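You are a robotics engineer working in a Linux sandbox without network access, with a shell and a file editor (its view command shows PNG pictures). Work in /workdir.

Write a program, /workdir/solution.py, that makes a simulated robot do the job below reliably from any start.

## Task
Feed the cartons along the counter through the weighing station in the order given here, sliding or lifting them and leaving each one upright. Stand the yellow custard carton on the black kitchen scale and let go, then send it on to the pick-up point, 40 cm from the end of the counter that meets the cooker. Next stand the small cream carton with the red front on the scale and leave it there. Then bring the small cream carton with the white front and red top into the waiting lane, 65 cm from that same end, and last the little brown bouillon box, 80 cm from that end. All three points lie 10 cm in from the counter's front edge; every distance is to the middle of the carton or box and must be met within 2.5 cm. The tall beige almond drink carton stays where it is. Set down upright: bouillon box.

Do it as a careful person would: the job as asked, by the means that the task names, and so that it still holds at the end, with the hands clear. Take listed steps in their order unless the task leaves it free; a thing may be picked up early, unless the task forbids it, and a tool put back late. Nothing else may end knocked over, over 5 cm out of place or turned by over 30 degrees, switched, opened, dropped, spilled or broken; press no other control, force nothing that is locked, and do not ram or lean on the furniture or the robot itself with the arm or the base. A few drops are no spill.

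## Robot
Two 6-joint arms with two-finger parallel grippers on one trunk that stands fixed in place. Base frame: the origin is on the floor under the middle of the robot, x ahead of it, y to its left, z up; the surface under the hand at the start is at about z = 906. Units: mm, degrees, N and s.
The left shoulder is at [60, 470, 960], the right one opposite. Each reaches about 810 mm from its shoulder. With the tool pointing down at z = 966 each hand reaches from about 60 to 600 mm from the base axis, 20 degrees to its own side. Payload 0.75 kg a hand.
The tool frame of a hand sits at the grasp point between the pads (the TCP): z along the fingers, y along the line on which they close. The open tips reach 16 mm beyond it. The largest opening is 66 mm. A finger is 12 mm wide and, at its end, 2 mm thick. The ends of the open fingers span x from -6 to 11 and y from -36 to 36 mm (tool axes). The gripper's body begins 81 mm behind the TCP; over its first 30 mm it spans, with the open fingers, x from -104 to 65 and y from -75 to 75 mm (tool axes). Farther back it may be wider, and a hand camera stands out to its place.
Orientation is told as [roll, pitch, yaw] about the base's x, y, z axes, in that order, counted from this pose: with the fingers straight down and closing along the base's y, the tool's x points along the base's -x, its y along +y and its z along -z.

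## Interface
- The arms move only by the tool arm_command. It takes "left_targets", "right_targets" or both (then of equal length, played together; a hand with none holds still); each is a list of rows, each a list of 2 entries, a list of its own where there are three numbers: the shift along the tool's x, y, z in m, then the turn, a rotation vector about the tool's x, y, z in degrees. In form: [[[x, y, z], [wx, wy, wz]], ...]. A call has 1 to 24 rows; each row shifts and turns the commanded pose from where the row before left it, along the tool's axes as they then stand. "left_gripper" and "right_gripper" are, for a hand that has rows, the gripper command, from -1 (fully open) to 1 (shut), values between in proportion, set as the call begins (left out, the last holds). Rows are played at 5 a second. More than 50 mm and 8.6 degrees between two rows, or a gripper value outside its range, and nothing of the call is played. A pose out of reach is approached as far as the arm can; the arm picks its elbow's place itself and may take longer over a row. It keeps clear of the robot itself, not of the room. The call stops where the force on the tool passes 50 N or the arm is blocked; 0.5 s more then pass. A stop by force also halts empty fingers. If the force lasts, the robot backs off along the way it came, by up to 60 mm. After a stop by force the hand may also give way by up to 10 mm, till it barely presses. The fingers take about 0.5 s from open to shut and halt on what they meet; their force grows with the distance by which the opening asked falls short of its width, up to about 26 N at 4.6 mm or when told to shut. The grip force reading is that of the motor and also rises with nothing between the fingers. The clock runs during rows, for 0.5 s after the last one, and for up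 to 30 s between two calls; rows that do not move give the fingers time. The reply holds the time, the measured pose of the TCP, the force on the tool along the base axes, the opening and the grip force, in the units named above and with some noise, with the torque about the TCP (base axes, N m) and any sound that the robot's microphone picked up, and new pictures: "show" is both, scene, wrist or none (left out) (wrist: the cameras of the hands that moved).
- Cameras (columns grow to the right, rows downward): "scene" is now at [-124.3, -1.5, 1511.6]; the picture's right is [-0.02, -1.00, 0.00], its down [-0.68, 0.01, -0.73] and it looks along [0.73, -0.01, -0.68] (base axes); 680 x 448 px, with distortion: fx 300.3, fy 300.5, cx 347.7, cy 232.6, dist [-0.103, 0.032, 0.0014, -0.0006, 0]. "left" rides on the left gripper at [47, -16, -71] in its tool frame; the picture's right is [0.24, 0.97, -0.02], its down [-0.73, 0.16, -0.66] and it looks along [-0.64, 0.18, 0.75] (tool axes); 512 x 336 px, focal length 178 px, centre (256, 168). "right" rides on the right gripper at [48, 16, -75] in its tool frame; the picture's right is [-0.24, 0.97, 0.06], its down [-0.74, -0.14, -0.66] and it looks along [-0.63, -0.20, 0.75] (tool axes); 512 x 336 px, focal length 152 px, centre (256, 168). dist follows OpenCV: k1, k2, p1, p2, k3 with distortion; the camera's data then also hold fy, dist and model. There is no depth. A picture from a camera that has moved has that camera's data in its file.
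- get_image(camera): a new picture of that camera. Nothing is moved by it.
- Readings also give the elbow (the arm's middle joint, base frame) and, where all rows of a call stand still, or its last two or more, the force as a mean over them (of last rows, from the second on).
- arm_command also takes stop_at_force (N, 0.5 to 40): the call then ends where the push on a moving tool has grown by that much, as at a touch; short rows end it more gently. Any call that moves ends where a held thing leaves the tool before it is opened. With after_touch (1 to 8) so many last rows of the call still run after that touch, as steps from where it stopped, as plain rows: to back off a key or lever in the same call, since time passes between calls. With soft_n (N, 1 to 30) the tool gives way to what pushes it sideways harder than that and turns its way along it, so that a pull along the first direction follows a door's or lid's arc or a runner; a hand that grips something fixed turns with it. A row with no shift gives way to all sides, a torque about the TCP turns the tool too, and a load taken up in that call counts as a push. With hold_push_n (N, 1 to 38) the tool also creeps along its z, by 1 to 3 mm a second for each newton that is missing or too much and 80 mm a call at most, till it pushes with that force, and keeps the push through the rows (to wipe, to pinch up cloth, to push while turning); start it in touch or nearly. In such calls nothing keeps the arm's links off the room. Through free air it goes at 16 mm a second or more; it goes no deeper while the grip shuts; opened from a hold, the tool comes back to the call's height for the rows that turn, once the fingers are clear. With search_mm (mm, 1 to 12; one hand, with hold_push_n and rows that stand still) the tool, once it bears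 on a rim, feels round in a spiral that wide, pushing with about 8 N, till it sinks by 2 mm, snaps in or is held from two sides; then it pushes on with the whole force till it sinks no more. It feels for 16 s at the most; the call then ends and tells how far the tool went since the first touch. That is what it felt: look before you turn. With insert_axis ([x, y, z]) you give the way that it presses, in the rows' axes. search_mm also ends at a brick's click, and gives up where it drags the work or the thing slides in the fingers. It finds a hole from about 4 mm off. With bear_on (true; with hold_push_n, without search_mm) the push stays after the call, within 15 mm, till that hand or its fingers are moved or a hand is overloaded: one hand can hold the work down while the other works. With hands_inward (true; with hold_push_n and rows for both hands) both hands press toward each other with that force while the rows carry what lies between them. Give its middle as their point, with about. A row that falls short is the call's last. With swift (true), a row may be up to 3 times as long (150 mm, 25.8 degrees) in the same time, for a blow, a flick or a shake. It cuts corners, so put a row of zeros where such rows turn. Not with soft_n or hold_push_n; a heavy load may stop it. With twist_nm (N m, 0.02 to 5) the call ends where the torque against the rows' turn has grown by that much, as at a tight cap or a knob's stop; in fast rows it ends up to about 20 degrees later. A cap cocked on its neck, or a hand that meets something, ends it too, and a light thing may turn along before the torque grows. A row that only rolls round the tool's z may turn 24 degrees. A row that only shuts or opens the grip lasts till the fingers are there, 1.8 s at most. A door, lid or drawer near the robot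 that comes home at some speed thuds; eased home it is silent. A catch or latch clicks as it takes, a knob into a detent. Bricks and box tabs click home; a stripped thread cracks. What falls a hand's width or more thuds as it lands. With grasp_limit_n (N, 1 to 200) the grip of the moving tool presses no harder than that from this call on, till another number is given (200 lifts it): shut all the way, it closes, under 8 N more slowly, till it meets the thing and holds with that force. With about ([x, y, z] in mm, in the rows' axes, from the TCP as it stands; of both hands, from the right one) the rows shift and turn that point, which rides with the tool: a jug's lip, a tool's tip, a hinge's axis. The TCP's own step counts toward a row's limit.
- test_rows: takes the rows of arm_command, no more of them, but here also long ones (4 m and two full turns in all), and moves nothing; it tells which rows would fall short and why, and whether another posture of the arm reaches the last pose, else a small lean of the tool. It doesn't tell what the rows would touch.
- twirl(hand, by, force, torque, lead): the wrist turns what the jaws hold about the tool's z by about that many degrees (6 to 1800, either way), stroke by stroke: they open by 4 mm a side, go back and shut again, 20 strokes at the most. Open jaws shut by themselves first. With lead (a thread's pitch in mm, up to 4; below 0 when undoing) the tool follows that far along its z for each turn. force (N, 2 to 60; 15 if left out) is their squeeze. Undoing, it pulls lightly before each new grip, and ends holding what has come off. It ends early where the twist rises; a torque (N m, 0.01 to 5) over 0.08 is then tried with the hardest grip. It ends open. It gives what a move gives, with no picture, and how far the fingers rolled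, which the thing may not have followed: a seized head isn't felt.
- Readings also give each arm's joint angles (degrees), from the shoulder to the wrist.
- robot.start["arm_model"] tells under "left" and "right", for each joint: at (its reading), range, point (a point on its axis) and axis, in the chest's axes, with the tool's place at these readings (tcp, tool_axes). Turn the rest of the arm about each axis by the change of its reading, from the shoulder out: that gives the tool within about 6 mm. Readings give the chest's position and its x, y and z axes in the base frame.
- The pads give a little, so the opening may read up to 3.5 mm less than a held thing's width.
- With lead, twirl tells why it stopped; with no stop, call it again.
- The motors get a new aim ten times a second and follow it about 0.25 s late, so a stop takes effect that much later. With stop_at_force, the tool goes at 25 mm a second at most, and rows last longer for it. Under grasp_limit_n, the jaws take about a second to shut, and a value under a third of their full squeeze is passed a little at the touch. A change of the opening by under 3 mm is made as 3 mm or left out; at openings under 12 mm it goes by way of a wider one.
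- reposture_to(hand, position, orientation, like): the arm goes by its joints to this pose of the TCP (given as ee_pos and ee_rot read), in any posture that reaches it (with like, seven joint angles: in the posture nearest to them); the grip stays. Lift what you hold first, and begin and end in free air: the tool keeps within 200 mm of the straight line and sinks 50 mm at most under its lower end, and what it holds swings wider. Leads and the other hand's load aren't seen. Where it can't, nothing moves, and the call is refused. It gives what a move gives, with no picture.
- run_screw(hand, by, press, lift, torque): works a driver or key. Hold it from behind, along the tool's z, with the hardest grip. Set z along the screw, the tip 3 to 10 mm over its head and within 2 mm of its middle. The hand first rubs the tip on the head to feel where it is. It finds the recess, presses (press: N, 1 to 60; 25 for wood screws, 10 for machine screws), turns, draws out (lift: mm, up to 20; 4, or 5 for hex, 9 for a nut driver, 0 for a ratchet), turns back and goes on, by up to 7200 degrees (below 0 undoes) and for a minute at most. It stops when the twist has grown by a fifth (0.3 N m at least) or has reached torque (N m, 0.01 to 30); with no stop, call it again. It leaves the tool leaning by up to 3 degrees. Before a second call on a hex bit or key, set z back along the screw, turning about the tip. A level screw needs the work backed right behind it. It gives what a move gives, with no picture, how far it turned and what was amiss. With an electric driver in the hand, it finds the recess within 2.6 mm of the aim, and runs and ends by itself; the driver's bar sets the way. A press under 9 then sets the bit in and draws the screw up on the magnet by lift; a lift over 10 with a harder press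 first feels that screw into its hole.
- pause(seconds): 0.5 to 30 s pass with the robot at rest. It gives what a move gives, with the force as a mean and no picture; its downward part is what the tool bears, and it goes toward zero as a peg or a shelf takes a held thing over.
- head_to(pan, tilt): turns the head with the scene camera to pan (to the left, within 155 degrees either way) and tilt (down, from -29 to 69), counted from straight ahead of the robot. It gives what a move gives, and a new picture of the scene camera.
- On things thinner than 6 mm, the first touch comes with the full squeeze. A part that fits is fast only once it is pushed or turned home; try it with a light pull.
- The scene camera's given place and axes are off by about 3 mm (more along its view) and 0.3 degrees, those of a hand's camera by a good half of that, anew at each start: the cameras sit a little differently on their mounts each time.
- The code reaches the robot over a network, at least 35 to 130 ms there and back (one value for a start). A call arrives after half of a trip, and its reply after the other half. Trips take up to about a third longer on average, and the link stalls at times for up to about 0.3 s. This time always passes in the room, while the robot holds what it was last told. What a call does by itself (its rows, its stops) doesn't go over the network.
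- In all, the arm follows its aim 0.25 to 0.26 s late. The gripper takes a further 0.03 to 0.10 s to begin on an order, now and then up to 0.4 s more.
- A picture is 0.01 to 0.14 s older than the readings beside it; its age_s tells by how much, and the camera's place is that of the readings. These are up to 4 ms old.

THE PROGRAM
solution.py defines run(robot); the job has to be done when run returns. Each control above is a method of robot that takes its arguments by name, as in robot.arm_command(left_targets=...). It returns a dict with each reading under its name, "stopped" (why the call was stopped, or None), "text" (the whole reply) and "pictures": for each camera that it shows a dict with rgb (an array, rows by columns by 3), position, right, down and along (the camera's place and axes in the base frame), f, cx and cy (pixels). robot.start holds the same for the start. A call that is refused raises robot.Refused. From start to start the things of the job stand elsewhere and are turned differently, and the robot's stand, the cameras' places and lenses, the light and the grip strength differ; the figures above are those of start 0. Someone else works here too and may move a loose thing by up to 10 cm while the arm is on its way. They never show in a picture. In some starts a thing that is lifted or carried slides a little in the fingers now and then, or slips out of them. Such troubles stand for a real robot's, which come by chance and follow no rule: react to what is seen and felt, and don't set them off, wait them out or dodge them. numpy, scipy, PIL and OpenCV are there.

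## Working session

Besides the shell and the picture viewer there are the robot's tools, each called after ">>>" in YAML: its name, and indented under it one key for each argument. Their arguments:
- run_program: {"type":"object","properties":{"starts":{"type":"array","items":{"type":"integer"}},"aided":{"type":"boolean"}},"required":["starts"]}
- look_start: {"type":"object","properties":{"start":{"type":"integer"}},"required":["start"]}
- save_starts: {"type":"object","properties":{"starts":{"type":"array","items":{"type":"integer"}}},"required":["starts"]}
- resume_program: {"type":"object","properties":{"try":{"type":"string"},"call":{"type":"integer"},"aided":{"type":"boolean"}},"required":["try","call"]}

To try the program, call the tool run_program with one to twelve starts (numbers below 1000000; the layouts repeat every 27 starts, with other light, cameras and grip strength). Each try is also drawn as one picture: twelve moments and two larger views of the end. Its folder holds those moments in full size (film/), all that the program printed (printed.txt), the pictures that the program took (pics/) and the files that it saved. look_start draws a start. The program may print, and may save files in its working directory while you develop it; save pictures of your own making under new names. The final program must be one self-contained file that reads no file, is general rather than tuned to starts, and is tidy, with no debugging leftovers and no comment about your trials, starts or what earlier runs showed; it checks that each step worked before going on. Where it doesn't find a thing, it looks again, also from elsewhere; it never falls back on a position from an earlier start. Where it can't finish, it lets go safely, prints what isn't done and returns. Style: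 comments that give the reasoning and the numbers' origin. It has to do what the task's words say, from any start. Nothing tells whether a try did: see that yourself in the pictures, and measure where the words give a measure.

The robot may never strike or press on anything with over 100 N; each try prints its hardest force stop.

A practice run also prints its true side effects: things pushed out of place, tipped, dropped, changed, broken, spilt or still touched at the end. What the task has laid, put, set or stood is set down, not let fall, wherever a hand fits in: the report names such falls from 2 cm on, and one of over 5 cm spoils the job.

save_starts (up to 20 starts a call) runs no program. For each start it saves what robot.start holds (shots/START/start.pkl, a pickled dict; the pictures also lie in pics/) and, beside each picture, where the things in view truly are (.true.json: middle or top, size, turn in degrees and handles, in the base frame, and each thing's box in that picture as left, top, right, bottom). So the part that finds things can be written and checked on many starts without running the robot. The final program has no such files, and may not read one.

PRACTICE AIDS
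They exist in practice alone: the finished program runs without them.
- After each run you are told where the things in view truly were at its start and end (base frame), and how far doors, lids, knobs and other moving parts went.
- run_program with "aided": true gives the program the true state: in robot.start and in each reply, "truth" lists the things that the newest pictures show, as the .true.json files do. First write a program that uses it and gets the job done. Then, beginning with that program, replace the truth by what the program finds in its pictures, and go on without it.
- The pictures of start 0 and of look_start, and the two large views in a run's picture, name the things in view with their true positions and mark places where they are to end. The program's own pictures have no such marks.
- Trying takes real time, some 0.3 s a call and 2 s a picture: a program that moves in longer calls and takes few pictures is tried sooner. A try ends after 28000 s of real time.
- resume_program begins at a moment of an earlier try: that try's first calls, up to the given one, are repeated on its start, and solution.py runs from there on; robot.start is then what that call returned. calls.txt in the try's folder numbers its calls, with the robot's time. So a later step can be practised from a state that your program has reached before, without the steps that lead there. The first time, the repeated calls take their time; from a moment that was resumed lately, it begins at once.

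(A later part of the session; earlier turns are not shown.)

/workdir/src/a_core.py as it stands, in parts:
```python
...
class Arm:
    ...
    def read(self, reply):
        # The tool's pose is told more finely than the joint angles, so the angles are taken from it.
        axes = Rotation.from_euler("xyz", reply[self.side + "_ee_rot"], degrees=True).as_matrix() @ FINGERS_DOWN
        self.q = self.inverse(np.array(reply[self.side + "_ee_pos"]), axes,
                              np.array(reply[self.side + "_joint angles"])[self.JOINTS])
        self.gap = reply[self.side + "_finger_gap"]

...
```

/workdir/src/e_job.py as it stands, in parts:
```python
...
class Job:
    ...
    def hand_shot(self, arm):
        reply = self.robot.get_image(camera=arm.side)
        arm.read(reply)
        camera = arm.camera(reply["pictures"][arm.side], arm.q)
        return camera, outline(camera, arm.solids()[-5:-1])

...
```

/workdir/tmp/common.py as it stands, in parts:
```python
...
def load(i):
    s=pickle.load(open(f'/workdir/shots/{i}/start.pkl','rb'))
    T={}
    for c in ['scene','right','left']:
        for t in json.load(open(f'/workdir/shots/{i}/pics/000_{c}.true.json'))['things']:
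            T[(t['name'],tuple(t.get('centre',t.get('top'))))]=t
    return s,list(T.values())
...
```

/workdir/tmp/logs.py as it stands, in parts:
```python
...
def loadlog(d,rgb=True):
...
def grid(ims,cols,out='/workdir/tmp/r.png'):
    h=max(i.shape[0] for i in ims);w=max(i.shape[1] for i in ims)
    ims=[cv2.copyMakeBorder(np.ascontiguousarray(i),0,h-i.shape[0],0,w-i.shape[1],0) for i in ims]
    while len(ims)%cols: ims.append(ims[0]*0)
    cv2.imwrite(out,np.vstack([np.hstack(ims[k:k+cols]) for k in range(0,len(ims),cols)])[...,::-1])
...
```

```bash
cd /workdir && cat src/c_see.py
```

```text
# ---------------------------------------------------------------- what the things look like

OWN, WHITE = (1, 0), (0, 1)   # a colour is told as its shares of the thing's own colour and of white


def panel(half, low, high):
    return [(-half, low), (half, low), (half, high), (-half, high)]


class Kind:
    """A box with its print. Faces are lists of (colour, polygon), in mm across and up; opposite faces are alike."""

    def __init__(self, name, hue, size, front=(), side=(), top=(), rounds=(), period=180):
        self.name, self.hue, self.period = name, hue, period
        self.capped = rounds is CAP
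        self.half = np.array(size[:2]) / 2
        self.height = CAP_TOP if self.capped else size[2]
        self.corners = block((-self.half[0], self.half[0]), (-self.half[1], self.half[1]), (0, self.height))
        patches = [(UP, colour, [(a, b, size[2]) for a, b in polygon]) for colour, polygon in top]
        for colour, radius, low, high in rounds:
            ring = [radius * heading(angle) for angle in range(0, 360, 30)]
            patches += [(a + b, colour, [a + low * UP, b + low * UP, b + high * UP, a + high * UP])
                        for a, b in zip(ring, ring[1:] + ring[:1])]
            patches.append((UP, colour, [point + high * UP for point in ring]))
        for k, face in enumerate((side, front, side, front)):
            normal, across = heading(90 * k), heading(90 * k + 90)
            patches += [(normal, colour, [self.half[k % 2] * normal + a * across + b * UP for a, b in polygon])
                        for colour, polygon in face]
        self.points = np.vstack([polygon for _, _, polygon in patches])
        self.normals = np.array([normal for normal, _, _ in patches])
        self.ends = np.cumsum([0] + [len(polygon) for _, _, polygon in patches])
        self.planes = (self.normals * self.points[self.ends[:-1]]).sum(1)
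        self.colours = [(255.0 * own, 255.0 * white, 255.0) for _, (own, white), _ in patches]

    def solid(self, place):
        """A place is [x, y, z of the foot, yaw]."""
        return place[:3] + self.corners @ turn(UP * np.radians(place[3])).T

    def paint(self, place, camera, corner, zoom, shape):
        """The thing as the camera would see it in a window: own colour, white and cover, from 0 to 1."""
        axes = turn(UP * np.radians(place[3]))
        pixels = ((camera.project(place[:3] + self.points @ axes.T) - corner) * zoom * 16).round().astype(np.int32)
        canvas = np.zeros((shape[1], shape[0], 3), np.uint8)
        for k in np.flatnonzero(self.normals @ ((camera.position - place[:3]) @ axes) > self.planes):
            cv2.fillPoly(canvas, [pixels[self.ends[k]:self.ends[k + 1]]], self.colours[k], cv2.LINE_AA, 4)
        return canvas.astype(np.float32) / 255


CAP_FOOT, CAP_TOP = 125.5, 136.5
CAP = [((0, 0.6), 16, 122.5, CAP_FOOT), (OWN, 13, CAP_FOOT, CAP_TOP)]
EAR = (OWN, [(-26, 121), (26, 121), (0, 95)])
BARCODE = ((0, 0.4), panel(16, 6, 26))
CUSTARD = Kind("custard carton", "yellow", (70, 47, 122),
               [(OWN, panel(35, 1, 122)), ((0.1, 0.9), panel(29, 91, 114)), ((0.5, 0), panel(29, 66, 77)),
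                ((0, 0.5), [(-12, 16), (12, 16), (29, 34), (-29, 34)]),
                (WHITE, [(-12, 30), (12, 30), (29, 40), (22, 51), (0, 55), (-22, 51), (-29, 40)])],
               [(WHITE, panel(23, 1, 122)), (OWN, [(-23, 122), (23, 122), (0, 99)]), BARCODE],
               [(OWN, panel(36, -23.5, 23.5))], rounds=CAP)
RED_CREAM = Kind("red-fronted cream carton", "red", (52, 52, 121),
                 [(OWN, panel(26, 0, 121)), ((0.5, 0.3), panel(21, 100, 107)), ((0.5, 0.3), panel(14, 73, 88)),
                  (WHITE, [(-26, 25), (-12, 30), (8, 49), (26, 57), (26, 63), (8, 59), (-26, 46)])],
                 [(OWN, panel(26, 0, 121)), (WHITE, panel(22.5, 3, 108)), EAR, BARCODE],
                 [(OWN, panel(27, -26, 26))], rounds=CAP)
WHITE_CREAM = Kind("white-fronted cream carton", "red", (52, 52, 121),
                   [(OWN, panel(26, 0, 121)), (WHITE, panel(26, 42, 119)), ((0.25, 0.65), panel(18, 69, 109))],
                   [(WHITE, panel(26, 0, 121)), EAR, BARCODE],
                   [(OWN, panel(27, -26, 26))], rounds=CAP)
BOUILLON = Kind("bouillon box", "brown", (86, 22, 71),
                [(OWN, panel(43, 3, 71)), ((0.3, 0.2), panel(18, 8, 32)), ((0.6, 0), panel(12, 36, 66))],
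                [(OWN, panel(11, 3, 71)), (WHITE, panel(10, 3, 65))],
                [(OWN, panel(43, -11, 11)), ((0.3, 0.4), panel(15, -5, 8))])
SCALE = Kind("scale", "black", (170, 220, 18), [(OWN, panel(80, 8, 18))], [(OWN, panel(105, 8, 18))],
             [(OWN, panel(83, -107, 107)), ((0, 0.7), panel(32, -100, -70)), ((0.3, 0.1), panel(23, 83, 98))],
             period=360)
ALMOND = Kind("almond drink carton", "beige", (88, 60, 194),
              [(WHITE, panel(44, 0, 194)), ((0.9, 0.5), panel(44, 0, 88)),
               ((0.2, 0.9), [(-18, 34), (40, 34), (40, 88), (-18, 88)]),
               ((0.3, 0), [(0, 45), (22, 45), (37, 65), (22, 80), (0, 80), (-15, 65)])],
              [(WHITE, panel(30, 0, 194)), ((0.9, 0.6), [(-30, 194), (30, 194), (0, 164)]), BARCODE],
              [((0.9, 0.6), panel(44, -30, 30))])
BLENDER = Kind("blender", "red", (180, 180, 380), period=20,
               rounds=[(OWN, 86, 12, 70), (OWN, 79, 70, 110), (OWN, 67, 110, 150), ((0, 0), 50, 150, 178)])


def ramp(values, low, high):
    return np.clip((values - low) / (high - low), 0, 1)


class Look:
    """A picture as shares of plain colours. The granite's mean colour in that camera sets the white balance."""

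    def __init__(self, camera, hidden, granite):
        self.camera, self.hidden = camera, hidden
        rgb = camera.picture["rgb"].astype(np.float32)
        grey = granite.mean()
        r, g, b = cv2.split(rgb * np.float32(grey / granite))
        red, yellow = (r - np.maximum(g, b)) / (r + 20), (np.minimum(r, g) - b) / (g + 20)
        self.shares = {
            "red": ramp(red, 0.12, 0.5) * ramp((g - b) / (r + 20), 0.3, 0.15),
            "yellow": ramp(yellow, 0.05, 0.3) * ramp(red, 0.2, 0.1) * ramp(g, 0.6 * grey, grey),
            "brown": ramp(red + yellow, 0.05, 0.22) * ramp(red, 0.02, 0.08) * ramp(red, 0.45, 0.3),
            "beige": ramp(red + yellow, -0.12, 0) * ramp(red + yellow, 0.4, 0.25) * ramp(g, grey + 15, grey + 55),
            "black": ramp(cv2.dilate(cv2.GaussianBlur(rgb.max(2), (0, 0), 0.7), np.ones((3, 3))), grey, 0.6 * grey),
            "white": ramp(rgb.min(2), grey + 15, min(grey + 100, 245))}


class Window:
    """The part of a look round a thing, at a fixed number of mm a pixel, for comparing it with paintings."""

    def __init__(self, look, kind, place, others, pixels, margin):
        self.camera, self.kind = look.camera, kind
        distance = np.linalg.norm(place[:3] + kind.height / 2 * UP - self.camera.position)
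        self.grain = max(kind.height, 2 * kind.half.max()) / pixels
        self.zoom = distance / self.camera.focal[0] / self.grain
        self.spread = 2 * (pixels // 8) + 1
        spots = self.camera.project(kind.solid(place))
        self.corner = np.maximum(spots.min(0) - margin / self.zoom, 0)
        far = np.minimum(spots.max(0) + margin / self.zoom, np.array(self.camera.size) - 1)
        self.shape = tuple(((far - self.corner) * self.zoom).astype(int))
        self.usable = min(self.shape) > margin + 4 and spots.min() > -5000
        if self.usable:
            nearer = [solid for solid in others if np.linalg.norm(solid.mean(0) - self.camera.position) < distance]
            clear = self.cut(1 - (look.hidden | outline(self.camera, nearer)).astype(np.float32))
            self.clear = np.float32(clear > 0.99)[..., None]
            self.seen = self.cut(np.dstack([look.shares[kind.hue], look.shares["white"]])) * self.clear
            self.evening = self.clear / (self.smooth(self.clear) + 1e-3)   # so that what is hidden makes no border

    def cut(self, image):
        if self.zoom < 0.8:
            image = cv2.GaussianBlur(image, (0, 0), 0.4 / self.zoom)
        matrix = np.c_[np.eye(2), -self.corner] * self.zoom
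        return cv2.warpAffine(image.astype(np.float32), matrix, self.shape, flags=cv2.INTER_LINEAR)

    def paint(self, place):
        return self.kind.paint(place, self.camera, self.corner, self.zoom, self.shape)

    def smooth(self, image):
        return cv2.blur(image, (self.spread, self.spread)).reshape(image.shape)

    def compare(self, place):
        """How much of the painting's contrast the picture has, and how much there is. The contrast is the painting
        less its blurred self: it weighs the borders between colours, whatever lies behind the thing."""
        painting = self.paint(place)[..., :2] * self.clear
        contrast = (painting - self.smooth(painting) * self.evening).ravel()
        return np.array([contrast @ self.seen.ravel(), contrast @ painting.ravel()])


def in_view(look, kind, place, others):
    """Whether the look should show a good third of the thing; the whole has a contrast of 1100 to 2000."""
    window = Window(look, kind, place, others, 100, 22)
    near = np.linalg.norm(place[:3] - look.camera.position) < 3.5 * look.camera.focal[0]   # 3.5 mm a pixel
    return near and window.usable and window.compare(place)[1] > 650


def share_seen(look, kind, place, others):
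    window = Window(look, kind, place, others, 100, 22)
    found, wanted = window.compare(place) if window.usable else (0, 0)
    return found / (wanted + 1)


def candidates(look, kind, seeds, spacing, count):
    """Rough places of a thing: its painting at each seed, in each yaw, is slid over the picture nearby."""
    found = []
    for seed in seeds:
        pixels = 36
        reach = int(0.7 * spacing * pixels / max(kind.height, 2 * kind.half.max()))
        window = Window(look, kind, np.r_[seed, 45], [], pixels, 7 + reach)
        if not window.usable or window.seen[..., 0].max() < 0.5:
            continue
        seen = cv2.copyMakeBorder(window.seen, *[reach] * 4, cv2.BORDER_CONSTANT)
        middle = seed + kind.height / 2 * UP
        for yaw in np.arange(0, kind.period, 20):
            painting = window.paint(np.r_[seed, yaw])[..., :2]
            contrast = painting - window.smooth(painting)
            fits = cv2.matchTemplate(seen, contrast, cv2.TM_CCORR) / np.sqrt((contrast * painting).sum() + 1)
            _, best, _, spot = cv2.minMaxLoc(fits)
            shifted = look.camera.project(middle) + (np.array(spot) - reach) / window.zoom
            there = look.camera.onto_level(shifted, middle[2])
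            if np.linalg.norm(there - middle) < 1.5 * spacing:
                found.append((best, np.r_[there[:2], seed[2], yaw]))
    places = []
    for _, place in sorted(found, key=lambda entry: -entry[0]):
        if all(np.linalg.norm((place - other)[:2]) > 25 or abs(wrap(2 * (place - other)[3])) > 70 for other in places):
            places.append(place)
    return places[:count]


def refine(looks, kind, place, others=(), free_height=False):
    """The place that fits all looks best, the strength of that fit, and the share of contrast that was found."""
    free = [0, 1, 2, 3] if free_height else [0, 1, 3]
    for pixels, step in ((50, 10.0), (100, 3.0)):
        windows = [Window(look, kind, place, others, pixels, 0.22 * pixels) for look in looks]
        windows = [window for window in windows if window.usable]
        moves = step * np.diag([1, 1, 0.5, 55 / kind.half.max()])[free]

        def compare(amounts):
            return sum((window.compare(place + amounts @ moves) for window in windows), np.array([0.0, 1.0]))

        def weakness(amounts):
            found, wanted = compare(amounts)
            return -found / np.sqrt(wanted)

        simplex = np.vstack([np.zeros(len(free)), np.eye(len(free))])
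        best = minimize(weakness, simplex[0], method="Nelder-Mead",
                        options=dict(initial_simplex=simplex, xatol=0.1, fatol=0.05, maxfev=120))
        found, wanted = compare(best.x)
        place = place + best.x @ moves
    return place, -best.fun, found / wanted


class Counter:
    """The counter's frame: u runs from the cooker's end along the front edge, v in from that edge."""

    SLAB = 30.0   # the worktop's thickness; its lower edge is the one that stands out against the white doors

    def __init__(self, corner, yaw):
        self.corner, self.yaw = corner, yaw

    def point(self, u, v):
        return self.corner + np.multiply.outer(u, heading(self.yaw)) + np.multiply.outer(v, heading(self.yaw + 90))

    def measure(self, point):
        return np.array([(point[:3] - self.corner) @ heading(self.yaw + turned) for turned in (0, 90)])


def find_counter(camera, hidden, level):
    """The counter's frame from a scene picture, or None if its front edge or its end can't be made out."""
    grey = log_grey(camera)
    grain = np.abs(cv2.GaussianBlur(grey, (0, 0), 0.8) - cv2.GaussianBlur(grey, (0, 0), 2.5))
    speckled = ramp(cv2.medianBlur(grain, 5), 0.015, 0.04)
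    stone = np.median(grey[(cv2.blur(speckled, (25, 25)) > 0.75) & (hidden == 0)])
    image = np.dstack([speckled, ramp(cv2.GaussianBlur(grey, (0, 0), 0.8), stone + 0.1, stone + 0.35), grey,
                       np.ones_like(grey)]) * (1 - hidden[..., None])

    def strip(frame, us, vs):
        return cv2.split(camera.sample(image, frame.point(*np.meshgrid(us, vs, indexing="ij"))))

    # The front edge, roughly: the longest straight border between smooth bright doors and speckled stone.
    below = np.r_[camera.position[:2], level - Counter.SLAB]
    vs, lines = np.arange(200, 900, 4.0), []
    for yaw in np.arange(-160, -20, 1.0):
        stony, bright = strip(Counter(below, yaw), np.arange(-900, 900, 10.0), vs)[:2]
        doors = cv2.blur(bright * (1 - stony), (3, 1))
        votes = (doors[:, :-12] * cv2.blur(stony * (1 - 0.7 * bright), (9, 1))[:, 8:-4]).sum(0)
        lines.append((votes.max(), yaw, vs[votes.argmax() + 3]))
    votes, yaw, v = max(lines)
    if votes < 12:
        return None
    front = Counter(Counter(below, yaw).point(0, v), yaw)

    # Finely: a line through the steepest falls of brightness near it, one every 15 mm.
    us, vs = np.arange(-900, 900, 3.0), np.arange(-30, 31, 1.0)
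    _, bright, shade, seen = (part.reshape(-1, 5, len(vs)).mean(1) for part in strip(front, us, vs))
    fall = np.exp(shade[:, :-6]) - np.exp(shade[:, 6:])
    good = (seen.min(1) > 0.99) & (bright[:, 10:22].mean(1) > 0.6) & (bright[:, 42:].mean(1) < 0.4)
    if good.sum() < 12:
        return None
    us, edges = us[2::5][good], vs[3 + fall.argmax(1)][good]
    line = np.zeros(2)
    for tolerance in (6, 2):
        line = least_squares(lambda x: x[0] + x[1] * us / 500 - edges, line, loss="cauchy", f_scale=tolerance).x
    front = Counter(front.point(0, line[0]) + Counter.SLAB * UP, yaw + np.degrees(line[1] / 500))

    # The end: where the black cooker gives way to a long run of stone, no farther right than the first door.
    us = np.arange(-1100, us[0] + 60, 1.0)
    stony, _, shade, seen = strip(front, np.r_[us, us[-1] + np.arange(1, 201)], np.arange(15, 260, 3.0))
    weight = seen.sum(1) + 1e-6
    light = ramp(shade.sum(1) / weight, stone - 0.45, stone - 0.05)
    stony = light * stony.sum(1) / weight
    steps = [(light[k:k + 25].mean() - light[k - 25:k].mean() + light[k:k + 5].mean() - light[k - 5:k].mean())
             * np.sqrt(stony[k:k + 200].mean()) * (weight[k - 20:k + 20].min() > 25) for k in range(30, len(us))]
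    if max(steps, default=0) < 0.8:
        return None
    return Counter(front.point(us[30 + np.argmax(steps)] - 3, 0), front.yaw)   # the rounded edge looks dark
```

```bash
cd /workdir && cat src/d_plan.py; cat tmp/logs.py
```

```text
# ---------------------------------------------------------------- planning

FAR, NEAR = 1.0, 0.36   # the two stops on the way in from which the hand looks; 0 is the grip itself


def approach(kind, foot, azimuth, tilt, away=0.0):
    """The hand's pose for gripping a thing that stands at foot, or on the way there. Cartons are taken by the
    cap, which is round and narrow whichever way they are turned, and hang upright from it. The finger's lowest
    corner (16 mm beyond the TCP, 8 mm off its axis) goes to the cap's foot, or half way down the box."""
    sin, cos = np.sin(np.radians(tilt)), np.cos(np.radians(tilt))
    depth, back, up, lean = (CAP_FOOT - 1.5, 100, 60, 12) if kind.capped else (kind.height / 2, 30, 115, 0)
    tcp = foot[:3] - (4 * sin + back * away) * heading(azimuth) + (depth + 16 * cos + 8 * sin + up * away) * UP
    return np.r_[tcp, azimuth, tilt - lean * away]


def hand_points(arm, gap):
    """Points on the hand's outside, in the tool's frame, from the robot's description."""
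    fingers = [block(xs, (-gap / 2 - thick, gap / 2 + thick), (z,))
               for xs, thick, z in (((-3, 8), 2, 16), ((-15, 19), 12, -13), ((-27, 30), 26, -42))]
    return np.vstack(fingers + [block((-32, 32), np.linspace(-78, 78, 7), (-75, -112)),
                                block((-106, -70, 65), (-30, 0, 30), (-81, -112)),
                                block((-45, 45), (-40, 40), (-150, -200)), arm.mount[0] + block(*[(-13, 13)] * 3)])


def distance_beside(points, place, half, radius=0.0):
    """The level distance of points from a rectangle whose corners are rounded by radius; below 0 inside."""
    beyond = np.abs((points - place[:3]) @ turn(UP * np.radians(place[3]))[:, :2]) - half + radius
    return np.linalg.norm(np.maximum(beyond, 0), axis=-1) + np.minimum(beyond.max(-1), 0) - radius


class Move:
    """One grip, carry and release; the carry goes by way of `via`, with the thing's foot `lift` over the ground."""

    def __init__(self, arm, kind, goal, tilt, azimuths, via, lift):
        self.arm, self.kind, self.goal, self.tilt = arm, kind, goal, tilt
        self.azimuths, self.via, self.lift = azimuths, via, lift


class Planner:
    """Chooses moves that are easy for the arm and keep the hand and its load off the other things."""

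    LOW, HIGH = 10.0, 160.0   # a carry just clears the ground, so that a slip does no harm; or clears the cartons

    def __init__(self, counter, places):
        self.counter, self.places = counter, places

    def ground(self, points, margin=0.0):
        """The height of what lies under the points: the counter, or within `margin` of it the scale."""
        beside = distance_beside(points, self.places[SCALE], SCALE.half) if SCALE in self.places else np.inf
        return self.counter.corner[2] + SCALE.height * ramp(beside, 1.5 * margin + 1e-6, margin)

    def crowding(self, points, but=None):
        """A cost that rises as the points (last but one axis) come near any thing; 1 at 12 mm, 9 at a touch."""
        room = np.full(points.shape[:-2], np.inf)
        for kind, place in self.places.items():
            if kind is but or kind is SCALE:
                continue
            if kind is BLENDER:   # round; its dial and, higher up, its handle may stand out to any side
                parts = [(100, 100, 0, 150), (75, 75, 150, 380), (120, 120, 215, 345)]
            elif kind.capped:
                parts = [(kind.half + 2, 0, 0, CAP_FOOT - 2), (14, 14, 0, CAP_TOP)]
            else:
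                parts = [(kind.half + 2, 0, 0, kind.height + (15 if kind is ALMOND else 0))]
            for half, radius, low, high in parts:
                above = np.abs(points[..., 2] - place[2] - (low + high) / 2) - (high - low) / 2
                room = np.minimum(room, np.maximum(distance_beside(points, place, half, radius), above).min(-1))
        return (np.maximum(18 - room, 0) / 6) ** 2

    def cost(self, arm, poses, gap=66, but=None):
        """The cost of the worst of these poses (last but one axis)."""
        points = poses[..., None, :3] + hand_points(arm, gap) @ np.swapaxes(tool_axes(poses), -1, -2)
        return arm.strain(poses).max(-1) + self.crowding(points, but).max(-1)

    def route(self, move, start):
        """The carried thing's foot and the hand's azimuth along a carry, every 15 mm or so."""
        corners = np.array([start[:3], move.via, move.goal])
        marks = np.r_[0, np.cumsum(np.linalg.norm(np.diff(corners[:, :2], axis=0), axis=1) + 1e-6)]
        swing = wrap(move.azimuths[1] - move.azimuths[0])
        share = np.linspace(0, 1, int(max(marks[-1] / 15, abs(swing) / 4)) + 3)
        feet = np.stack([np.interp(share * marks[-1], marks, corners[:, k]) for k in range(3)], -1)
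        feet[:, 2] = self.ground(feet, np.linalg.norm(move.kind.half) + 15) + move.lift
        return feet, move.azimuths[0] + swing * share

    def carry_cost(self, move, start):
        feet, azimuths = self.route(move, start)
        grip = approach(move.kind, np.zeros(3), 0, move.tilt)
        poses = np.c_[feet + grip[0] * heading(azimuths) + grip[2] * UP, azimuths, np.full(len(feet), move.tilt)]
        rim = block(*[np.linspace(-half, half, 4) for half in move.kind.half], (2,))
        yaws = start[3] + azimuths - azimuths[0]
        load = feet[:, None] + rim[:, :1] * heading(yaws)[:, None] + rim[:, 1:2] * heading(yaws + 90)[:, None] + 2 * UP
        crowding = self.crowding(load, move.kind)
        # A neighbour that stands close at the start is no fault of the route, unless the route goes nearer still.
        crowding = np.where(crowding > min(crowding[0] + 0.3, 8), crowding, 0).max()
        length = np.linalg.norm(np.diff(feet, axis=0), axis=1).sum()
        return (self.cost(move.arm, poses, 27, move.kind) + crowding + length / 250 + (move.lift - self.LOW) / 25
                + abs(azimuths[-1] - azimuths[0]) / 150)

    def single(self, arm, kind, start, goal, limit):
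        """The cheapest move of one arm and its cost, if that is under the limit."""
        best, ends = (limit, None), []
        for tilt in (35, 42, 50, 55, 60, 65, 70, 25) if kind.capped else (10, 0, 20, 35, 50):
            options = []
            for foot in (start, goal):
                azimuths = bearing(foot[:3] - arm.shoulder) + np.arange(-75, 76, 7.5)
                if not kind.capped:   # the box is taken across its thickness, and may be turned a little
                    azimuths = start[3] + np.add.outer([0, 180], [0] if foot is start else [0, -25, 25]).ravel()
                costs = self.cost(arm, np.array([[approach(kind, foot, azimuth, tilt, away)
                                                  for away in (0, 0.15, NEAR, 0.65, FAR)] for azimuth in azimuths]),
                                  but=kind)
                options.append([(costs[k], azimuths[k]) for k in np.argsort(costs)[:7:2 if kind.capped else 1]])
            awkward = ((tilt - 40) / 30) ** 2 if kind.capped else tilt / 100
            ends += [((a[0] + b[0]) / 2 + awkward, tilt, (a[1], b[1])) for a in options[0] for b in options[1]
                     if abs(wrap(b[1] - a[1])) < 100]
        middle = (start[:3] + goal) / 2
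        vias = [middle] + [point + reach * heading(self.counter.yaw + angle) for point, reach in (
            (start[:3], 70), (start[:3], 140), (middle, 90)) for angle in range(0, 360, 45)]
        vias = [via for via in vias if 50 < self.counter.measure(via)[1] < 520]
        for base, tilt, azimuths in sorted(ends)[:25]:
            for via, lift in [(via, self.LOW) for via in vias] + [(middle, self.HIGH)]:
                if base + (np.linalg.norm(via - start[:3]) + np.linalg.norm(goal - via)) / 250 < best[0] - 0.4:
                    move = Move(arm, kind, goal, tilt, azimuths, via, lift)
                    cost = base + self.carry_cost(move, start)
                    if cost < best[0]:
                        best = cost, move
        return best

    def plan(self, arms, kind, goal_for, relay):
        """The next move towards the goal. Where no arm reaches both ends with ease, the thing is first stood on
        a free spot of the counter, to be gripped anew or taken over by the other arm. `arms` maps each arm to
        the cost of calling on it."""
        start, best = self.places[kind], (30.0, None)
        for arm, fee in arms.items():
            cost, move = self.single(arm, kind, start, goal_for(arm), best[0] - fee)
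            if move:
                best = cost + fee, move
        again = 3.5   # what a second grip is worth in the costs above
        spots = self.counter.point(*np.mgrid[420:700:65, 110:260:65]).reshape(-1, 3) if relay else []
        for spot in spots:
            ring = spot + 55 * heading(np.arange(0, 360, 30)) + 2 * UP
            if best[0] < again + 3 or self.crowding(ring, kind) > 0 or self.ground(ring).max() > spot[2] + 1:
                continue
            for second, second_fee in arms.items():
                rest = self.single(second, kind, np.r_[spot, start[3]], goal_for(second), best[0] - again - second_fee)
                for arm, fee in arms.items() if rest[1] else ():
                    extra = rest[0] + again + max(fee, second_fee)
                    cost, move = self.single(arm, kind, start, spot, best[0] - extra)
                    if move:
                        best = cost + extra, move
        if best[1] is None:
            raise Trouble(f"no clear way was found to move the {kind.name}")
        return best[1]
import pickle,glob,os,cv2,json,numpy as np
def loadlog(d,rgb=True):
    L=pickle.load(open(d+'/log.pkl','rb'))
    files={c:sorted(glob.glob(f'{d}/pics/*_{c}.png')) for c in('scene','left','right')}
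    n={c:0 for c in files}
    for name,kw,r in L:
        if name=='note': continue
        for c,p in r['pictures'].items():
            f=files[c][n[c]];n[c]+=1;p['file']=f
            assert np.allclose(json.load(open(f[:-3]+'json'))['position'],p['position'],atol=.2),f
            if rgb: p['rgb']=cv2.imread(f)[...,::-1].copy()
    return L
def grid(ims,cols,out='/workdir/tmp/r.png'):
    h=max(i.shape[0] for i in ims);w=max(i.shape[1] for i in ims)
    ims=[cv2.copyMakeBorder(np.ascontiguousarray(i),0,h-i.shape[0],0,w-i.shape[1],0) for i in ims]
    while len(ims)%cols: ims.append(ims[0]*0)
    cv2.imwrite(out,np.vstack([np.hstack(ims[k:k+cols]) for k in range(0,len(ims),cols)])[...,::-1])
def lib(*parts):
    import types
    m=types.ModuleType('m');src=''.join(open('/workdir/src/'+p).read() for p in parts)
    open('/workdir/tmp/_lib.py','w').write(src)
    exec(compile(src,'/workdir/tmp/_lib.py','exec'),m.__dict__);return m
class Fake:
    def __init__(s,L): s.start=L[0][2]
np.set_printoptions(precision=1,suppress=True,linewidth=200)
def views(m,f,pick=lambda v:True):
    D=pickle.load(open(f,'rb'))
    for v in D['views']:
        if not pick(v): continue
        p=dict(v['p']);p['rgb']=cv2.imread(p['file'])[...,::-1].copy()
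        c=m.Camera(p,v['pos'],v['axes']);h,w=p['rgb'].shape[:2]
        v['level']=D['level'];v['run']=os.path.basename(f)[:-4]
        yield c,np.unpackbits(v['mask'])[:h*w].reshape(h,w),v
```

```bash
cd /workdir && python3 - <<'E'
s=open('src/e_job.py').read()
s=s.replace('''        reply = self.robot.get_image(camera=arm.side)
        arm.read(reply)
        camera = arm.camera(reply["pictures"][arm.side], arm.q)
''','''        camera = arm.camera(self.robot.get_image(camera=arm.side)["pictures"][arm.side], arm.q)
''')
open('src/e_job.py','w').write(s)
E
./build.sh a_core.py b_calib.py c_see.py d_plan.py e_job.py z_dev.py
```

```text
(no output)
```

>>> run_program:
  starts: [0]
  aided: true

```text
start 0: the program ran to its end; ended at 272 s after 149 calls; force stops 0; side effects: none; picture: runs/011_start0/film.png
truly, at the start (base frame, mm): custard carton middle [501.0, -180.0, 972.0], turned -93.0 degrees; kitchen scale pan top [598.0, -10.0, 923.0], turned -94.0 degrees; counter worktop top [573.0, -10.0, 906.0], turned -90.0 degrees; light cream carton middle [506.0, -311.0, 972.0], turned -34.0 degrees; light cream carton middle [479.0, -391.0, 972.0], turned -8.0 degrees; bouillon box middle [397.0, -451.0, 941.0], turned -90.0 degrees; lid middle [479.0, -391.0, 1036.0], turned -8.0 degrees; lid middle [506.0, -311.0, 1036.0], turned -34.0 degrees; saucepan lid middle [412.0, 700.0, 1041.0], turned 0.0 degrees; lid middle [501.0, -180.0, 1036.0], turned -93.0 degrees; saucepan middle [496.0, 700.0, 974.0], turned 0.0 degrees; blender speed dial middle [625.0, -361.0, 990.0], turned to 0.0 degrees (shut 0.0, open 120.0); cooker oven dial middle [249.0, 619.0, 828.0], turned to 0.0 degrees (shut 0.0, open 260.0); blender jug middle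 [688.0, -434.0, 1158.0], turned -124.0 degrees; blender lid middle [702.0, -413.0, 1268.0], turned -124.0 degrees; wooden spatula middle [699.0, 417.0, 1063.0], turned 159.0 degrees
truly, at the end (base frame, mm): custard carton middle [364.0, 132.0, 972.0], turned -72.0 degrees; kitchen scale pan top [598.0, -10.0, 923.0], turned -94.0 degrees; counter worktop top [573.0, -10.0, 906.0], turned -90.0 degrees; light cream carton middle [593.0, -16.0, 990.0], turned 2.0 degrees; light cream carton middle [366.0, -119.0, 972.0], turned 30.0 degrees; bouillon box middle [368.0, -269.0, 941.0], turned -116.0 degrees; mug middle [76.0, -820.0, 953.0], turned -25.0 degrees; saucepan lid middle [412.0, 700.0, 1041.0], turned 0.0 degrees; sponge middle [-127.0, -732.0, 922.0]; saucepan middle [496.0, 700.0, 974.0], turned 0.0 degrees; cooker oven dial middle [249.0, 619.0, 828.0], turned to 0.0 degrees (shut 0.0, open 260.0); kettle lid middle [13.0, -1022.0, 1120.0], turned to -0.0 degrees (shut 0.0, open 82.0); kettle switch middle [-39.0, -925.0, 943.0], turned to 0.0 degrees (shut 0.0, open 14.0); cooker front right knob middle [248.0, 735.0, 828.0], turned to 0.0 degrees (shut 0.0, open 160.0); kettle middle [-15.0, -1022.0, 1019.0], turned -180.0 degrees; cooker back right knob middle [248.0, 852.0, 828.0], turned to 0.0 degrees (shut 0.0, open 160.0)
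truly, parts that move: blender speed dial turns from 0 (shut) to 120 (open) degrees: 0 at the start, 0 to 0 on the way, 0 at the end; cooker oven dial turns from 0 (shut) to 260 (open) degrees: 0 at the start, 0 to 0 on the way, 0 at the end; cooker front right knob turns from 0 (shut) to 160 (open) degrees: 0 at the start, 0 to 0 on the way, 0 at the end; cooker back right knob turns from 0 (shut) to 160 (open) degrees: 0 at the start, 0 to 0 on the way, 0 at the end; kitchen scale tare button slides from 0 (shut) to 2 (open) mm: -0 at the start, -0 to -0 on the way, -0 at the end; top counter drawer slides from 0 (shut) to 475 (open) mm: 0 at the start, 0 to 0 on the way, 0 at the end; microwave door turns from 0 (shut) to 100 (open) degrees: 0 at the start, 0 to 0 on the way, 0 at the end; kettle lid turns from 0 (shut) to 82 (open) degrees: -0 at the start, -0 to -0 on the way, -0 at the end
```

```bash
cd /workdir && cat runs/011_start0/trace.txt; cat runs/011_start0/printed.txt; ls runs/011_start0
```

```text
  6 search 1 sca[543 316   0 265] cus[710 235   0  86] red[840 242   0 -28] whi[921 212   0  -8] bou[982 130   0  89] ble[947 441   0 -10] alm[772 477   0 103] 6s
 18 calib right 5 level 906.1 [ 0.3 -0.1  0.1 -2.2  1.1  0. ] [ 0.2  2.7 -3.2 -0.1 -0.1 -0.1] [ 1.4  0.5  4.9  0.  -0.   0.1]
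 18 search 4 sca[543 317   0 265] cus[712 235   0  89] red[842 239   0 144] whi[921 211   0  -8] bou[981 130   0  90] ble[946 443   0  -5] alm[776 481   0 103] 51s
 19 PLAN custa right tilt 65 az [11. 32.] via [632 280] goal [552 326  18] lift 10.0 1s
 22   recheck sca[-2 -1  0] red[0 1 2] whi[-1  2  3] bou[-1  0  0]
 22   recheck cus[-2  2  0]
 24   near [ 1.2 -0.3 -1.5  0.4] 55 0.86 0.89
 26    settle [-5.   0.1  4. ] -> [ 0.2 -0.5  0.2] 1
 27  pick True gap 25.9
 31    settle [ 0.4 -1.2 -9.2] -> [0.  1.5 1.6] 3
 33    settle [ 1.1 -0.4 -1.4] -> [ 1.1 -0.4 -1.4] 0
 39    settle [ 2.1 -0.9  3.2] -> [-0.6  0.7  3. ] 5
 42   recheck cus[-1  0 -1]
 42 DELIVERED custa the scale 10.2
 42 PLAN custa right tilt 65 az [40. 40.] via [476 212] goal [400 100   0] lift 10.0 2s
 45   recheck sca[ 2  1 -1] red[3 1 6] whi[ 4 -3 -3] bou[ 1 -1  0]
 45   recheck cus[1 0 3]
 47   near [ 0.  -0.  -0.  -1.8] 53 0.82 0.89
 49    settle [-2.  -5.3  2.5] -> [-0.1  0.3  1. ] 1
 50  pick True gap 25.7
 52    settle [-1.7 -0.7 -9.3] -> [-0.5  1.4 -2.4] 1
 55    settle [-2.7 -1.   3.3] -> [-0.7  0.3  0.4] 1
 56    settle [-0.2  1.1  0.6] -> [-0.2  1.1  0.6] 0
 59   recheck cus[-1 -2 -2]
 59 DELIVERED custa 400 1.4
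 59 PLAN red-f right tilt 65 az [-18.  32.] via [696 284] goal [552 326  18] lift 10.0 1s
 62   recheck sca[-1  1  1] cus[ 1  1 -3] whi[-2  1  1] bou[1 1 0]
 62   recheck red[-1 -1 -2]
 64   near [-0.5 -0.3 -1.7 -0.6] 42 0.76 0.73
 67    settle [-4.3  1.5  1.4] -> [ 0.7 -0.5  0.9] 2
 68  pick True gap 25.4
 71    settle [-0.5 -1.  -7.9] -> [0.1 0.  1.5] 2
 77    settle [ 2.5 -0.5 -4. ] -> [-1.  -0.1  0.7] 4
 83    settle [-0.2 -0.3  8.3] -> [-0.2  0.4  3.5] 5
 86   recheck red[-1  1  0]
 86 DELIVERED red-f the scale 12.3
 86 PLAN white right tilt 42 az [10. 49.] via [786 156] goal [650 100   0] lift 10.0 0s
 89   recheck sca[1 1 0] cus[0 0 1] red[ -6 -12 -20] bou[-1  0  0]
 89   recheck whi[0 0 5]
 91   near [ 1.  -0.5 -1.  -2.5] 41 0.79 0.82
 93    settle [-4.4  0.7  3.3] -> [-0.6 -0.9 -0.1] 1
 94  pick True gap 26.2
 96    settle [-0.9  0.9 -4.7] -> [ 0.3 -0.1 -1.9] 1
 98    settle [-1.7 -1.2 -2. ] -> [-1.7 -1.2 -2. ] 0
102    settle [1.3 0.4 2.6] -> [-0.   0.1  1.3] 3
105   recheck whi[0 1 2]
105 DELIVERED white 650 1.1
105 PLAN bouil right tilt 0 az [90. 65.] via [891 115] goal [800 100   0] lift 10.0 0s
109   recheck sca[-2 -1  0] cus[0 0 0] red[0 1 1] whi[ 0  0 -5]
109   recheck bou[ 0  0 -1]
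113    settle [ 0.4 -1.2  6.2] -> [ 0.7 -0.1 -0.2] 1
114  pick True gap 23.5
115    settle [-1.  -0.3 -2.2] -> [-1.  -0.3 -2.2] 0
117    settle [ 0.5 -0.4  0.1] -> [ 0.5 -0.4  0.1] 0
119    settle [2.  0.4 6.3] -> [1.2 1.  0.6] 1
122   recheck bou[ 1 -1 -1]
122 DELIVERED bouil 800 2.6
125   recheck sca[1 1 0] cus[ 0  0 -1] red[1 0 1] whi[1 0 0] bou[1 1 4]
125 PLAN red-f right tilt 70 az [55. 55.] via [556 322] goal [550 324  18] lift 10.0 1s
129   recheck sca[ 1 -2 -1] cus[0 0 0] whi[0 0 0] bou[0 0 1]
129   recheck red[-2 -3 -1]
131   near [-0.3 -0.3  0.4  0.2] 44 0.77 0.77
133    settle [-2.6 -5.5  1.1] -> [-0.3  0.3  0.3] 1
134  pick True gap 26.2
140    settle [-0.2 -0.  -8. ] -> [-0.3  0.9  1.3] 5
142    settle [-1.1 -4.4 16.5] -> [-0.   0.5  0.8] 1
143    settle [ 0.2 -0.5  1.5] -> [ 0.2 -0.5  1.5] 0
146   recheck red[2 0 0]
146 DELIVERED red-f the scale 10.4
149   recheck sca[-2  0 -1] cus[0 0 1] red[2 2 0] whi[ 0  0 -1] bou[ 0  0 -1]
149 REVIEW [np.float64(0.4), np.float64(5.6), np.float64(1.1), np.float64(4.0)] sca[543 315   0 264] cus[400 100   0 108] red[548 329  18 180] whi[649 100   0  30] bou[799 104   0  66] ble[946 443   0  -5] alm[776 481   0 103] corner [265.8 527.2 906.1] -90.14
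calls.txt
film
film.png
log.pkl
pics
printed.txt
solution.py
trace.txt
```

View /workdir/runs/011_start0/film.png

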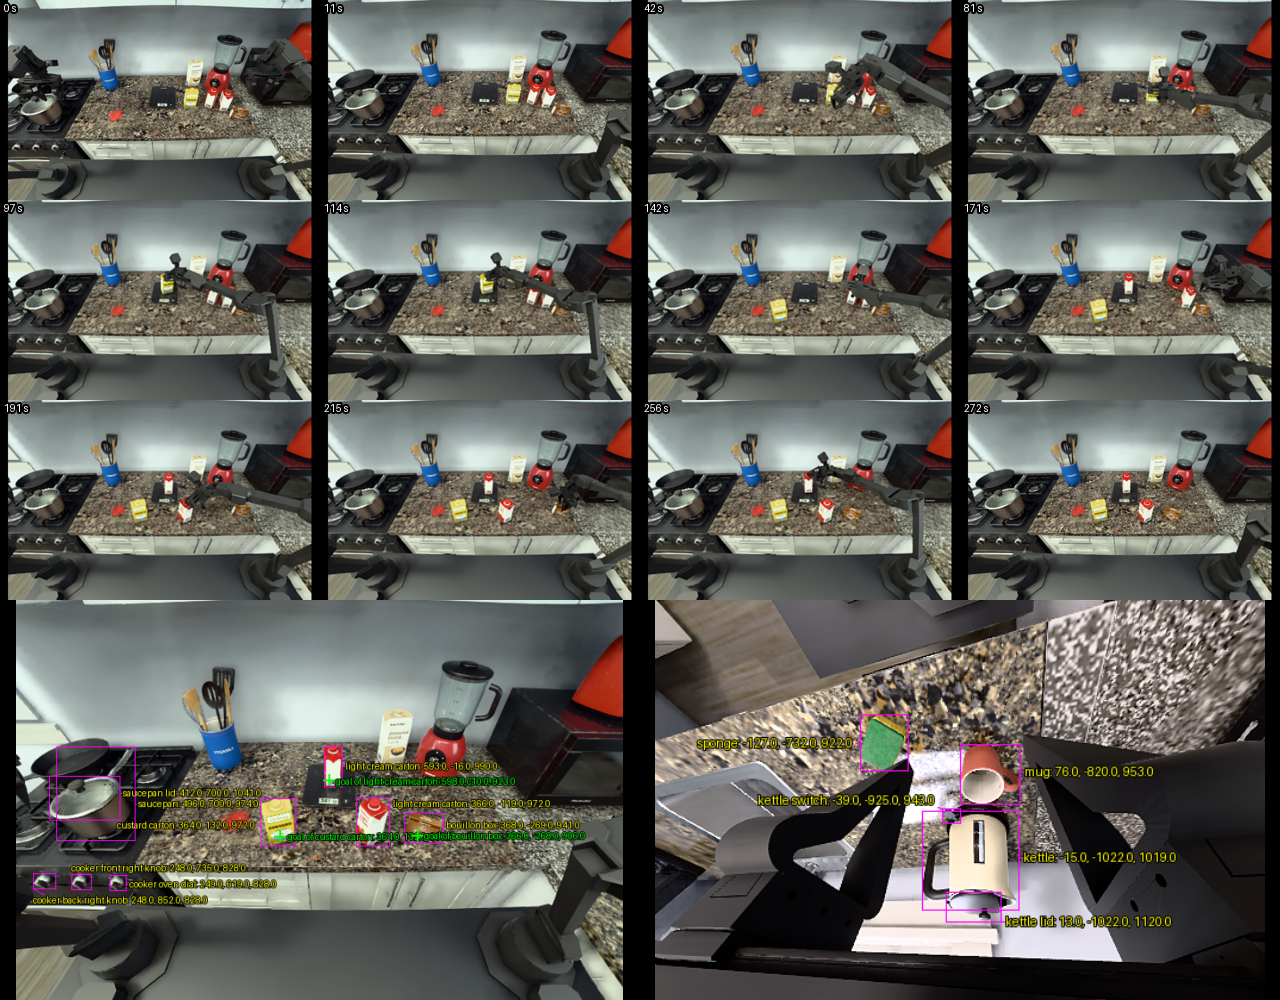

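```bash
cd /workdir && cat > tmp/tr.py <<'E'
import sys,pickle,numpy as np
np.set_printoptions(precision=1,suppress=True,linewidth=200)
L=pickle.load(open(sys.argv[1]+'/log.pkl','rb'))
lo,hi=(int(sys.argv[2]),int(sys.argv[3])) if len(sys.argv)>2 else (0,9999)
n=-1
for name,kw,r in L:
    if name=='note': continue
    n+=1
    if not lo<=n<=hi: continue
    s=f'{n} {name} t={r.get("time")} '
    for side in ('left','right'):
        if side+'_ee_pos' in r and (side=='right' or len(sys.argv)>4): s+=f'{r[side+"_ee_pos"]} {r[side+"_ee_rot"]} gap {r[side+"_finger_gap"]} F {r[side+"_wrist_force"]} '
    if r.get('stopped'): s+=str(r['stopped'])
    if r['pictures'] and 'truth' in r:
        s+=str(list(r['pictures']))+' '.join(f"{t['name'][:7]}{t.get('middle',t.get('top'))}{t.get('turn','')}" for t in r['truth'] if any(k in t['name'] for k in('carton','bouil','scale')))
    print(s)
E
python3 tmp/tr.py runs/011_start0 66 92; python3 -c "
import pickle
L=pickle.load(open('/workdir/runs/011_start0/log.pkl','rb'))
print(L[0][2]['truth'][:2])"
```

```text
66 arm_command t=138.9 [499.8, -312.0, 1035.1] [2.5, -63.1, -20.6] gap 65.6 F [-8.0, -5.7, 0.0] 
67 arm_command t=139.9 [501.5, -312.8, 1037.3] [3.3, -63.2, -21.6] gap 65.6 F [-9.5, -5.2, -2.9] 
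68 arm_command t=142.1 [502.0, -312.9, 1037.7] [4.3, -63.2, -22.7] gap 25.4 F [-7.7, -5.6, 0.9] 
69 arm_command t=143.5 [501.5, -313.7, 1039.8] [0.5, -62.5, -19.3] gap 25.4 F [-0.7, -3.0, -8.9] 
70 arm_command t=144.5 [502.9, -312.1, 1044.0] [3.1, -62.9, -21.6] gap 25.4 F [1.2, 0.3, -11.5] 
71 arm_command t=145.4 [502.2, -312.6, 1049.3] [4.2, -63.3, -22.5] gap 25.4 F [5.2, 4.3, -10.1] 
72 arm_command t=148.4 [541.8, -169.4, 1060.3] [4.5, -64.5, 2.6] gap 25.4 F [-11.7, -12.3, -4.5] 
73 arm_command t=151.5 [591.0, -26.4, 1068.8] [4.0, -65.5, 28.1] gap 25.4 F [-19.5, -19.4, -8.0] 
74 arm_command t=152.4 [589.7, -25.2, 1067.4] [5.1, -65.2, 27.5] gap 25.4 F [14.3, 15.1, 0.1] 
75 arm_command t=153.4 [588.8, -25.0, 1066.0] [5.8, -64.9, 26.8] gap 25.4 F [19.2, 19.9, -1.5] 
76 arm_command t=154.4 [589.5, -25.7, 1066.4] [4.9, -65.0, 27.5] gap 25.4 F [18.8, 18.4, -2.6] 
77 arm_command t=155.4 [587.6, -26.0, 1073.7] [6.1, -65.6, 26.6] gap 25.4 F [16.2, 17.5, -4.1] 
78 arm_command t=156.8 [588.4, -26.3, 1070.2] [6.5, -66.3, 26.0] gap 25.4 F [7.9, 10.2, 0.8] 
79 arm_command t=157.9 [587.3, -26.3, 1065.6] [4.7, -65.9, 28.1] gap 25.4 F [-1.7, -1.1, -2.5] 
80 arm_command t=158.9 [588.1, -27.2, 1067.0] [6.4, -65.9, 26.0] gap 25.4 F [-16.1, -18.0, -6.7] 
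81 arm_command t=159.9 [588.2, -26.6, 1065.6] [5.5, -65.9, 27.0] gap 25.4 F [-17.3, -16.2, -5.1] 
82 arm_command t=160.9 [588.8, -25.9, 1065.6] [6.4, -65.9, 26.1] gap 25.4 F [-17.1, -17.6, -4.2] 
83 arm_command t=161.9 [588.4, -25.6, 1065.4] [6.1, -65.8, 26.3] gap 25.4 F [-6.3, -7.6, 0.8] 
84 arm_command t=164.9 [589.0, -26.1, 1065.9] [5.5, -66.0, 26.6] gap 65.3 F [0.6, -0.8, -0.1] 
85 arm_command t=167.5 [503.7, -72.4, 1112.8] [3.9, -52.5, 29.7] gap 65.3 F [13.6, 13.8, 2.4] 
86 get_image t=None ['right']custardNone kitchen[598.0, -10.0, 923.0] light cNone light cNone bouilloNone kitchenNone almond None
87 arm_command t=171.4 [374.3, -406.1, 1116.6] [2.9, -32.8, 8.8] gap 65.3 F [11.0, 2.2, 6.6] 
88 get_image t=None ['right']custardNone kitchen[598.0, -10.0, 923.0] light cNone light cNone bouilloNone
89 get_image t=None ['scene']custardNone kitchen[598.0, -10.0, 923.0] light cNone light cNone bouilloNone
90 arm_command t=174.1 [439.5, -399.7, 1073.1] [2.4, -38.9, 8.0] gap 65.3 F [1.4, -0.9, 7.0] 
91 get_image t=None ['right']custardNone kitchen[598.0, -10.0, 923.0] light cNone light cNone bouilloNone almond None
92 arm_command t=176.0 [471.9, -391.7, 1052.3] [3.1, -42.4, 8.0] gap 65.3 F [1.6, -1.1, 6.8] 
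[{'name': 'custard carton', 'centre': [501.0, -180.0, 972.0], 'size': [75.0, 47.0, 133.0], 'yaw': -93.0, 'tilt': 0, 'foot_top_z': [905.0, 1038.0]}, {'name': 'kitchen scale pan', 'top': [598.0, -10.0, 923.0], 'size': [146.0, 140.0], 'yaw': -94.0}]
```

```bash
cd /workdir && sed -i "s/t.get('middle',t.get('top'))/[int(x) for x in t.get('centre',t.get('top'))]/; s/t.get('turn','')/t.get('yaw','')}\/{t.get('tilt','')/" tmp/tr.py && python3 tmp/tr.py runs/011_start0 58 107 | grep get_image; python3 - <<'E'
import sys;sys.path.insert(0,'/workdir/tmp')
from logs import *
L=loadlog('/workdir/runs/011_start0')
ims=[];n=-1
for name,kw,r in L:
    if name=='note':continue
    n+=1
    if n in(86,88,41,42,59,62):
        for p in r['pictures'].values(): ims.append(cv2.resize(p['rgb'],(512,336)))
grid(ims,3)
E
```

```text
59 get_image t=None ['right']custard[364, 132, 972]-72.0/0 kitchen[598, -10, 923]-94.0/ light c[506, -311, 972]-34.0/0 light c[479, -391, 972]-8.0/0 bouillo[397, -451, 941]-90.0/0 kitchen[491, -58, 925]/ kitchen[580, -9, 914]-94.0/0
61 get_image t=None ['right']custard[364, 132, 972]-72.0/0 kitchen[598, -10, 923]-94.0/ light c[506, -311, 972]-34.0/0 light c[479, -391, 972]-8.0/0 bouillo[397, -451, 941]-90.0/0
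62 get_image t=None ['scene']custard[364, 132, 972]-72.0/0 kitchen[598, -10, 923]-94.0/ light c[506, -311, 972]-34.0/0 light c[479, -391, 972]-8.0/0 bouillo[397, -451, 941]-90.0/0
64 get_image t=None ['right']custard[364, 132, 972]-72.0/0 kitchen[598, -10, 923]-94.0/ light c[506, -311, 972]-34.0/0 light c[479, -391, 972]-8.0/0 bouillo[397, -451, 941]-90.0/0 almond [749, -243, 1007]-79.0/0 kitchen[580, -9, 914]-94.0/0
86 get_image t=None ['right']custard[364, 132, 972]-72.0/0 kitchen[598, -10, 923]-94.0/ light c[585, -30, 990]2.0/0 light c[479, -391, 972]-8.0/0 bouillo[397, -451, 941]-90.0/0 kitchen[580, -9, 914]-94.0/0 almond [749, -243, 1007]-79.0/0
88 get_image t=None ['right']custard[364, 132, 972]-72.0/0 kitchen[598, -10, 923]-94.0/ light c[585, -30, 990]2.0/0 light c[479, -391, 972]-8.0/0 bouillo[397, -451, 941]-90.0/0
89 get_image t=None ['scene']custard[364, 132, 972]-72.0/0 kitchen[598, -10, 923]-94.0/ light c[585, -30, 990]2.0/0 light c[479, -391, 972]-8.0/0 bouillo[397, -451, 941]-90.0/0
91 get_image t=None ['right']custard[364, 132, 972]-72.0/0 kitchen[598, -10, 923]-94.0/ light c[585, -30, 990]2.0/0 light c[479, -391, 972]-8.0/0 bouillo[397, -451, 941]-90.0/0 almond [749, -243, 1007]-79.0/0
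105 get_image t=None ['right']custard[364, 132, 972]-72.0/0 light c[585, -30, 990]2.0/0 light c[366, -119, 972]30.0/0 bouillo[397, -451, 941]-90.0/0 kitchen[580, -9, 914]-94.0/0
```

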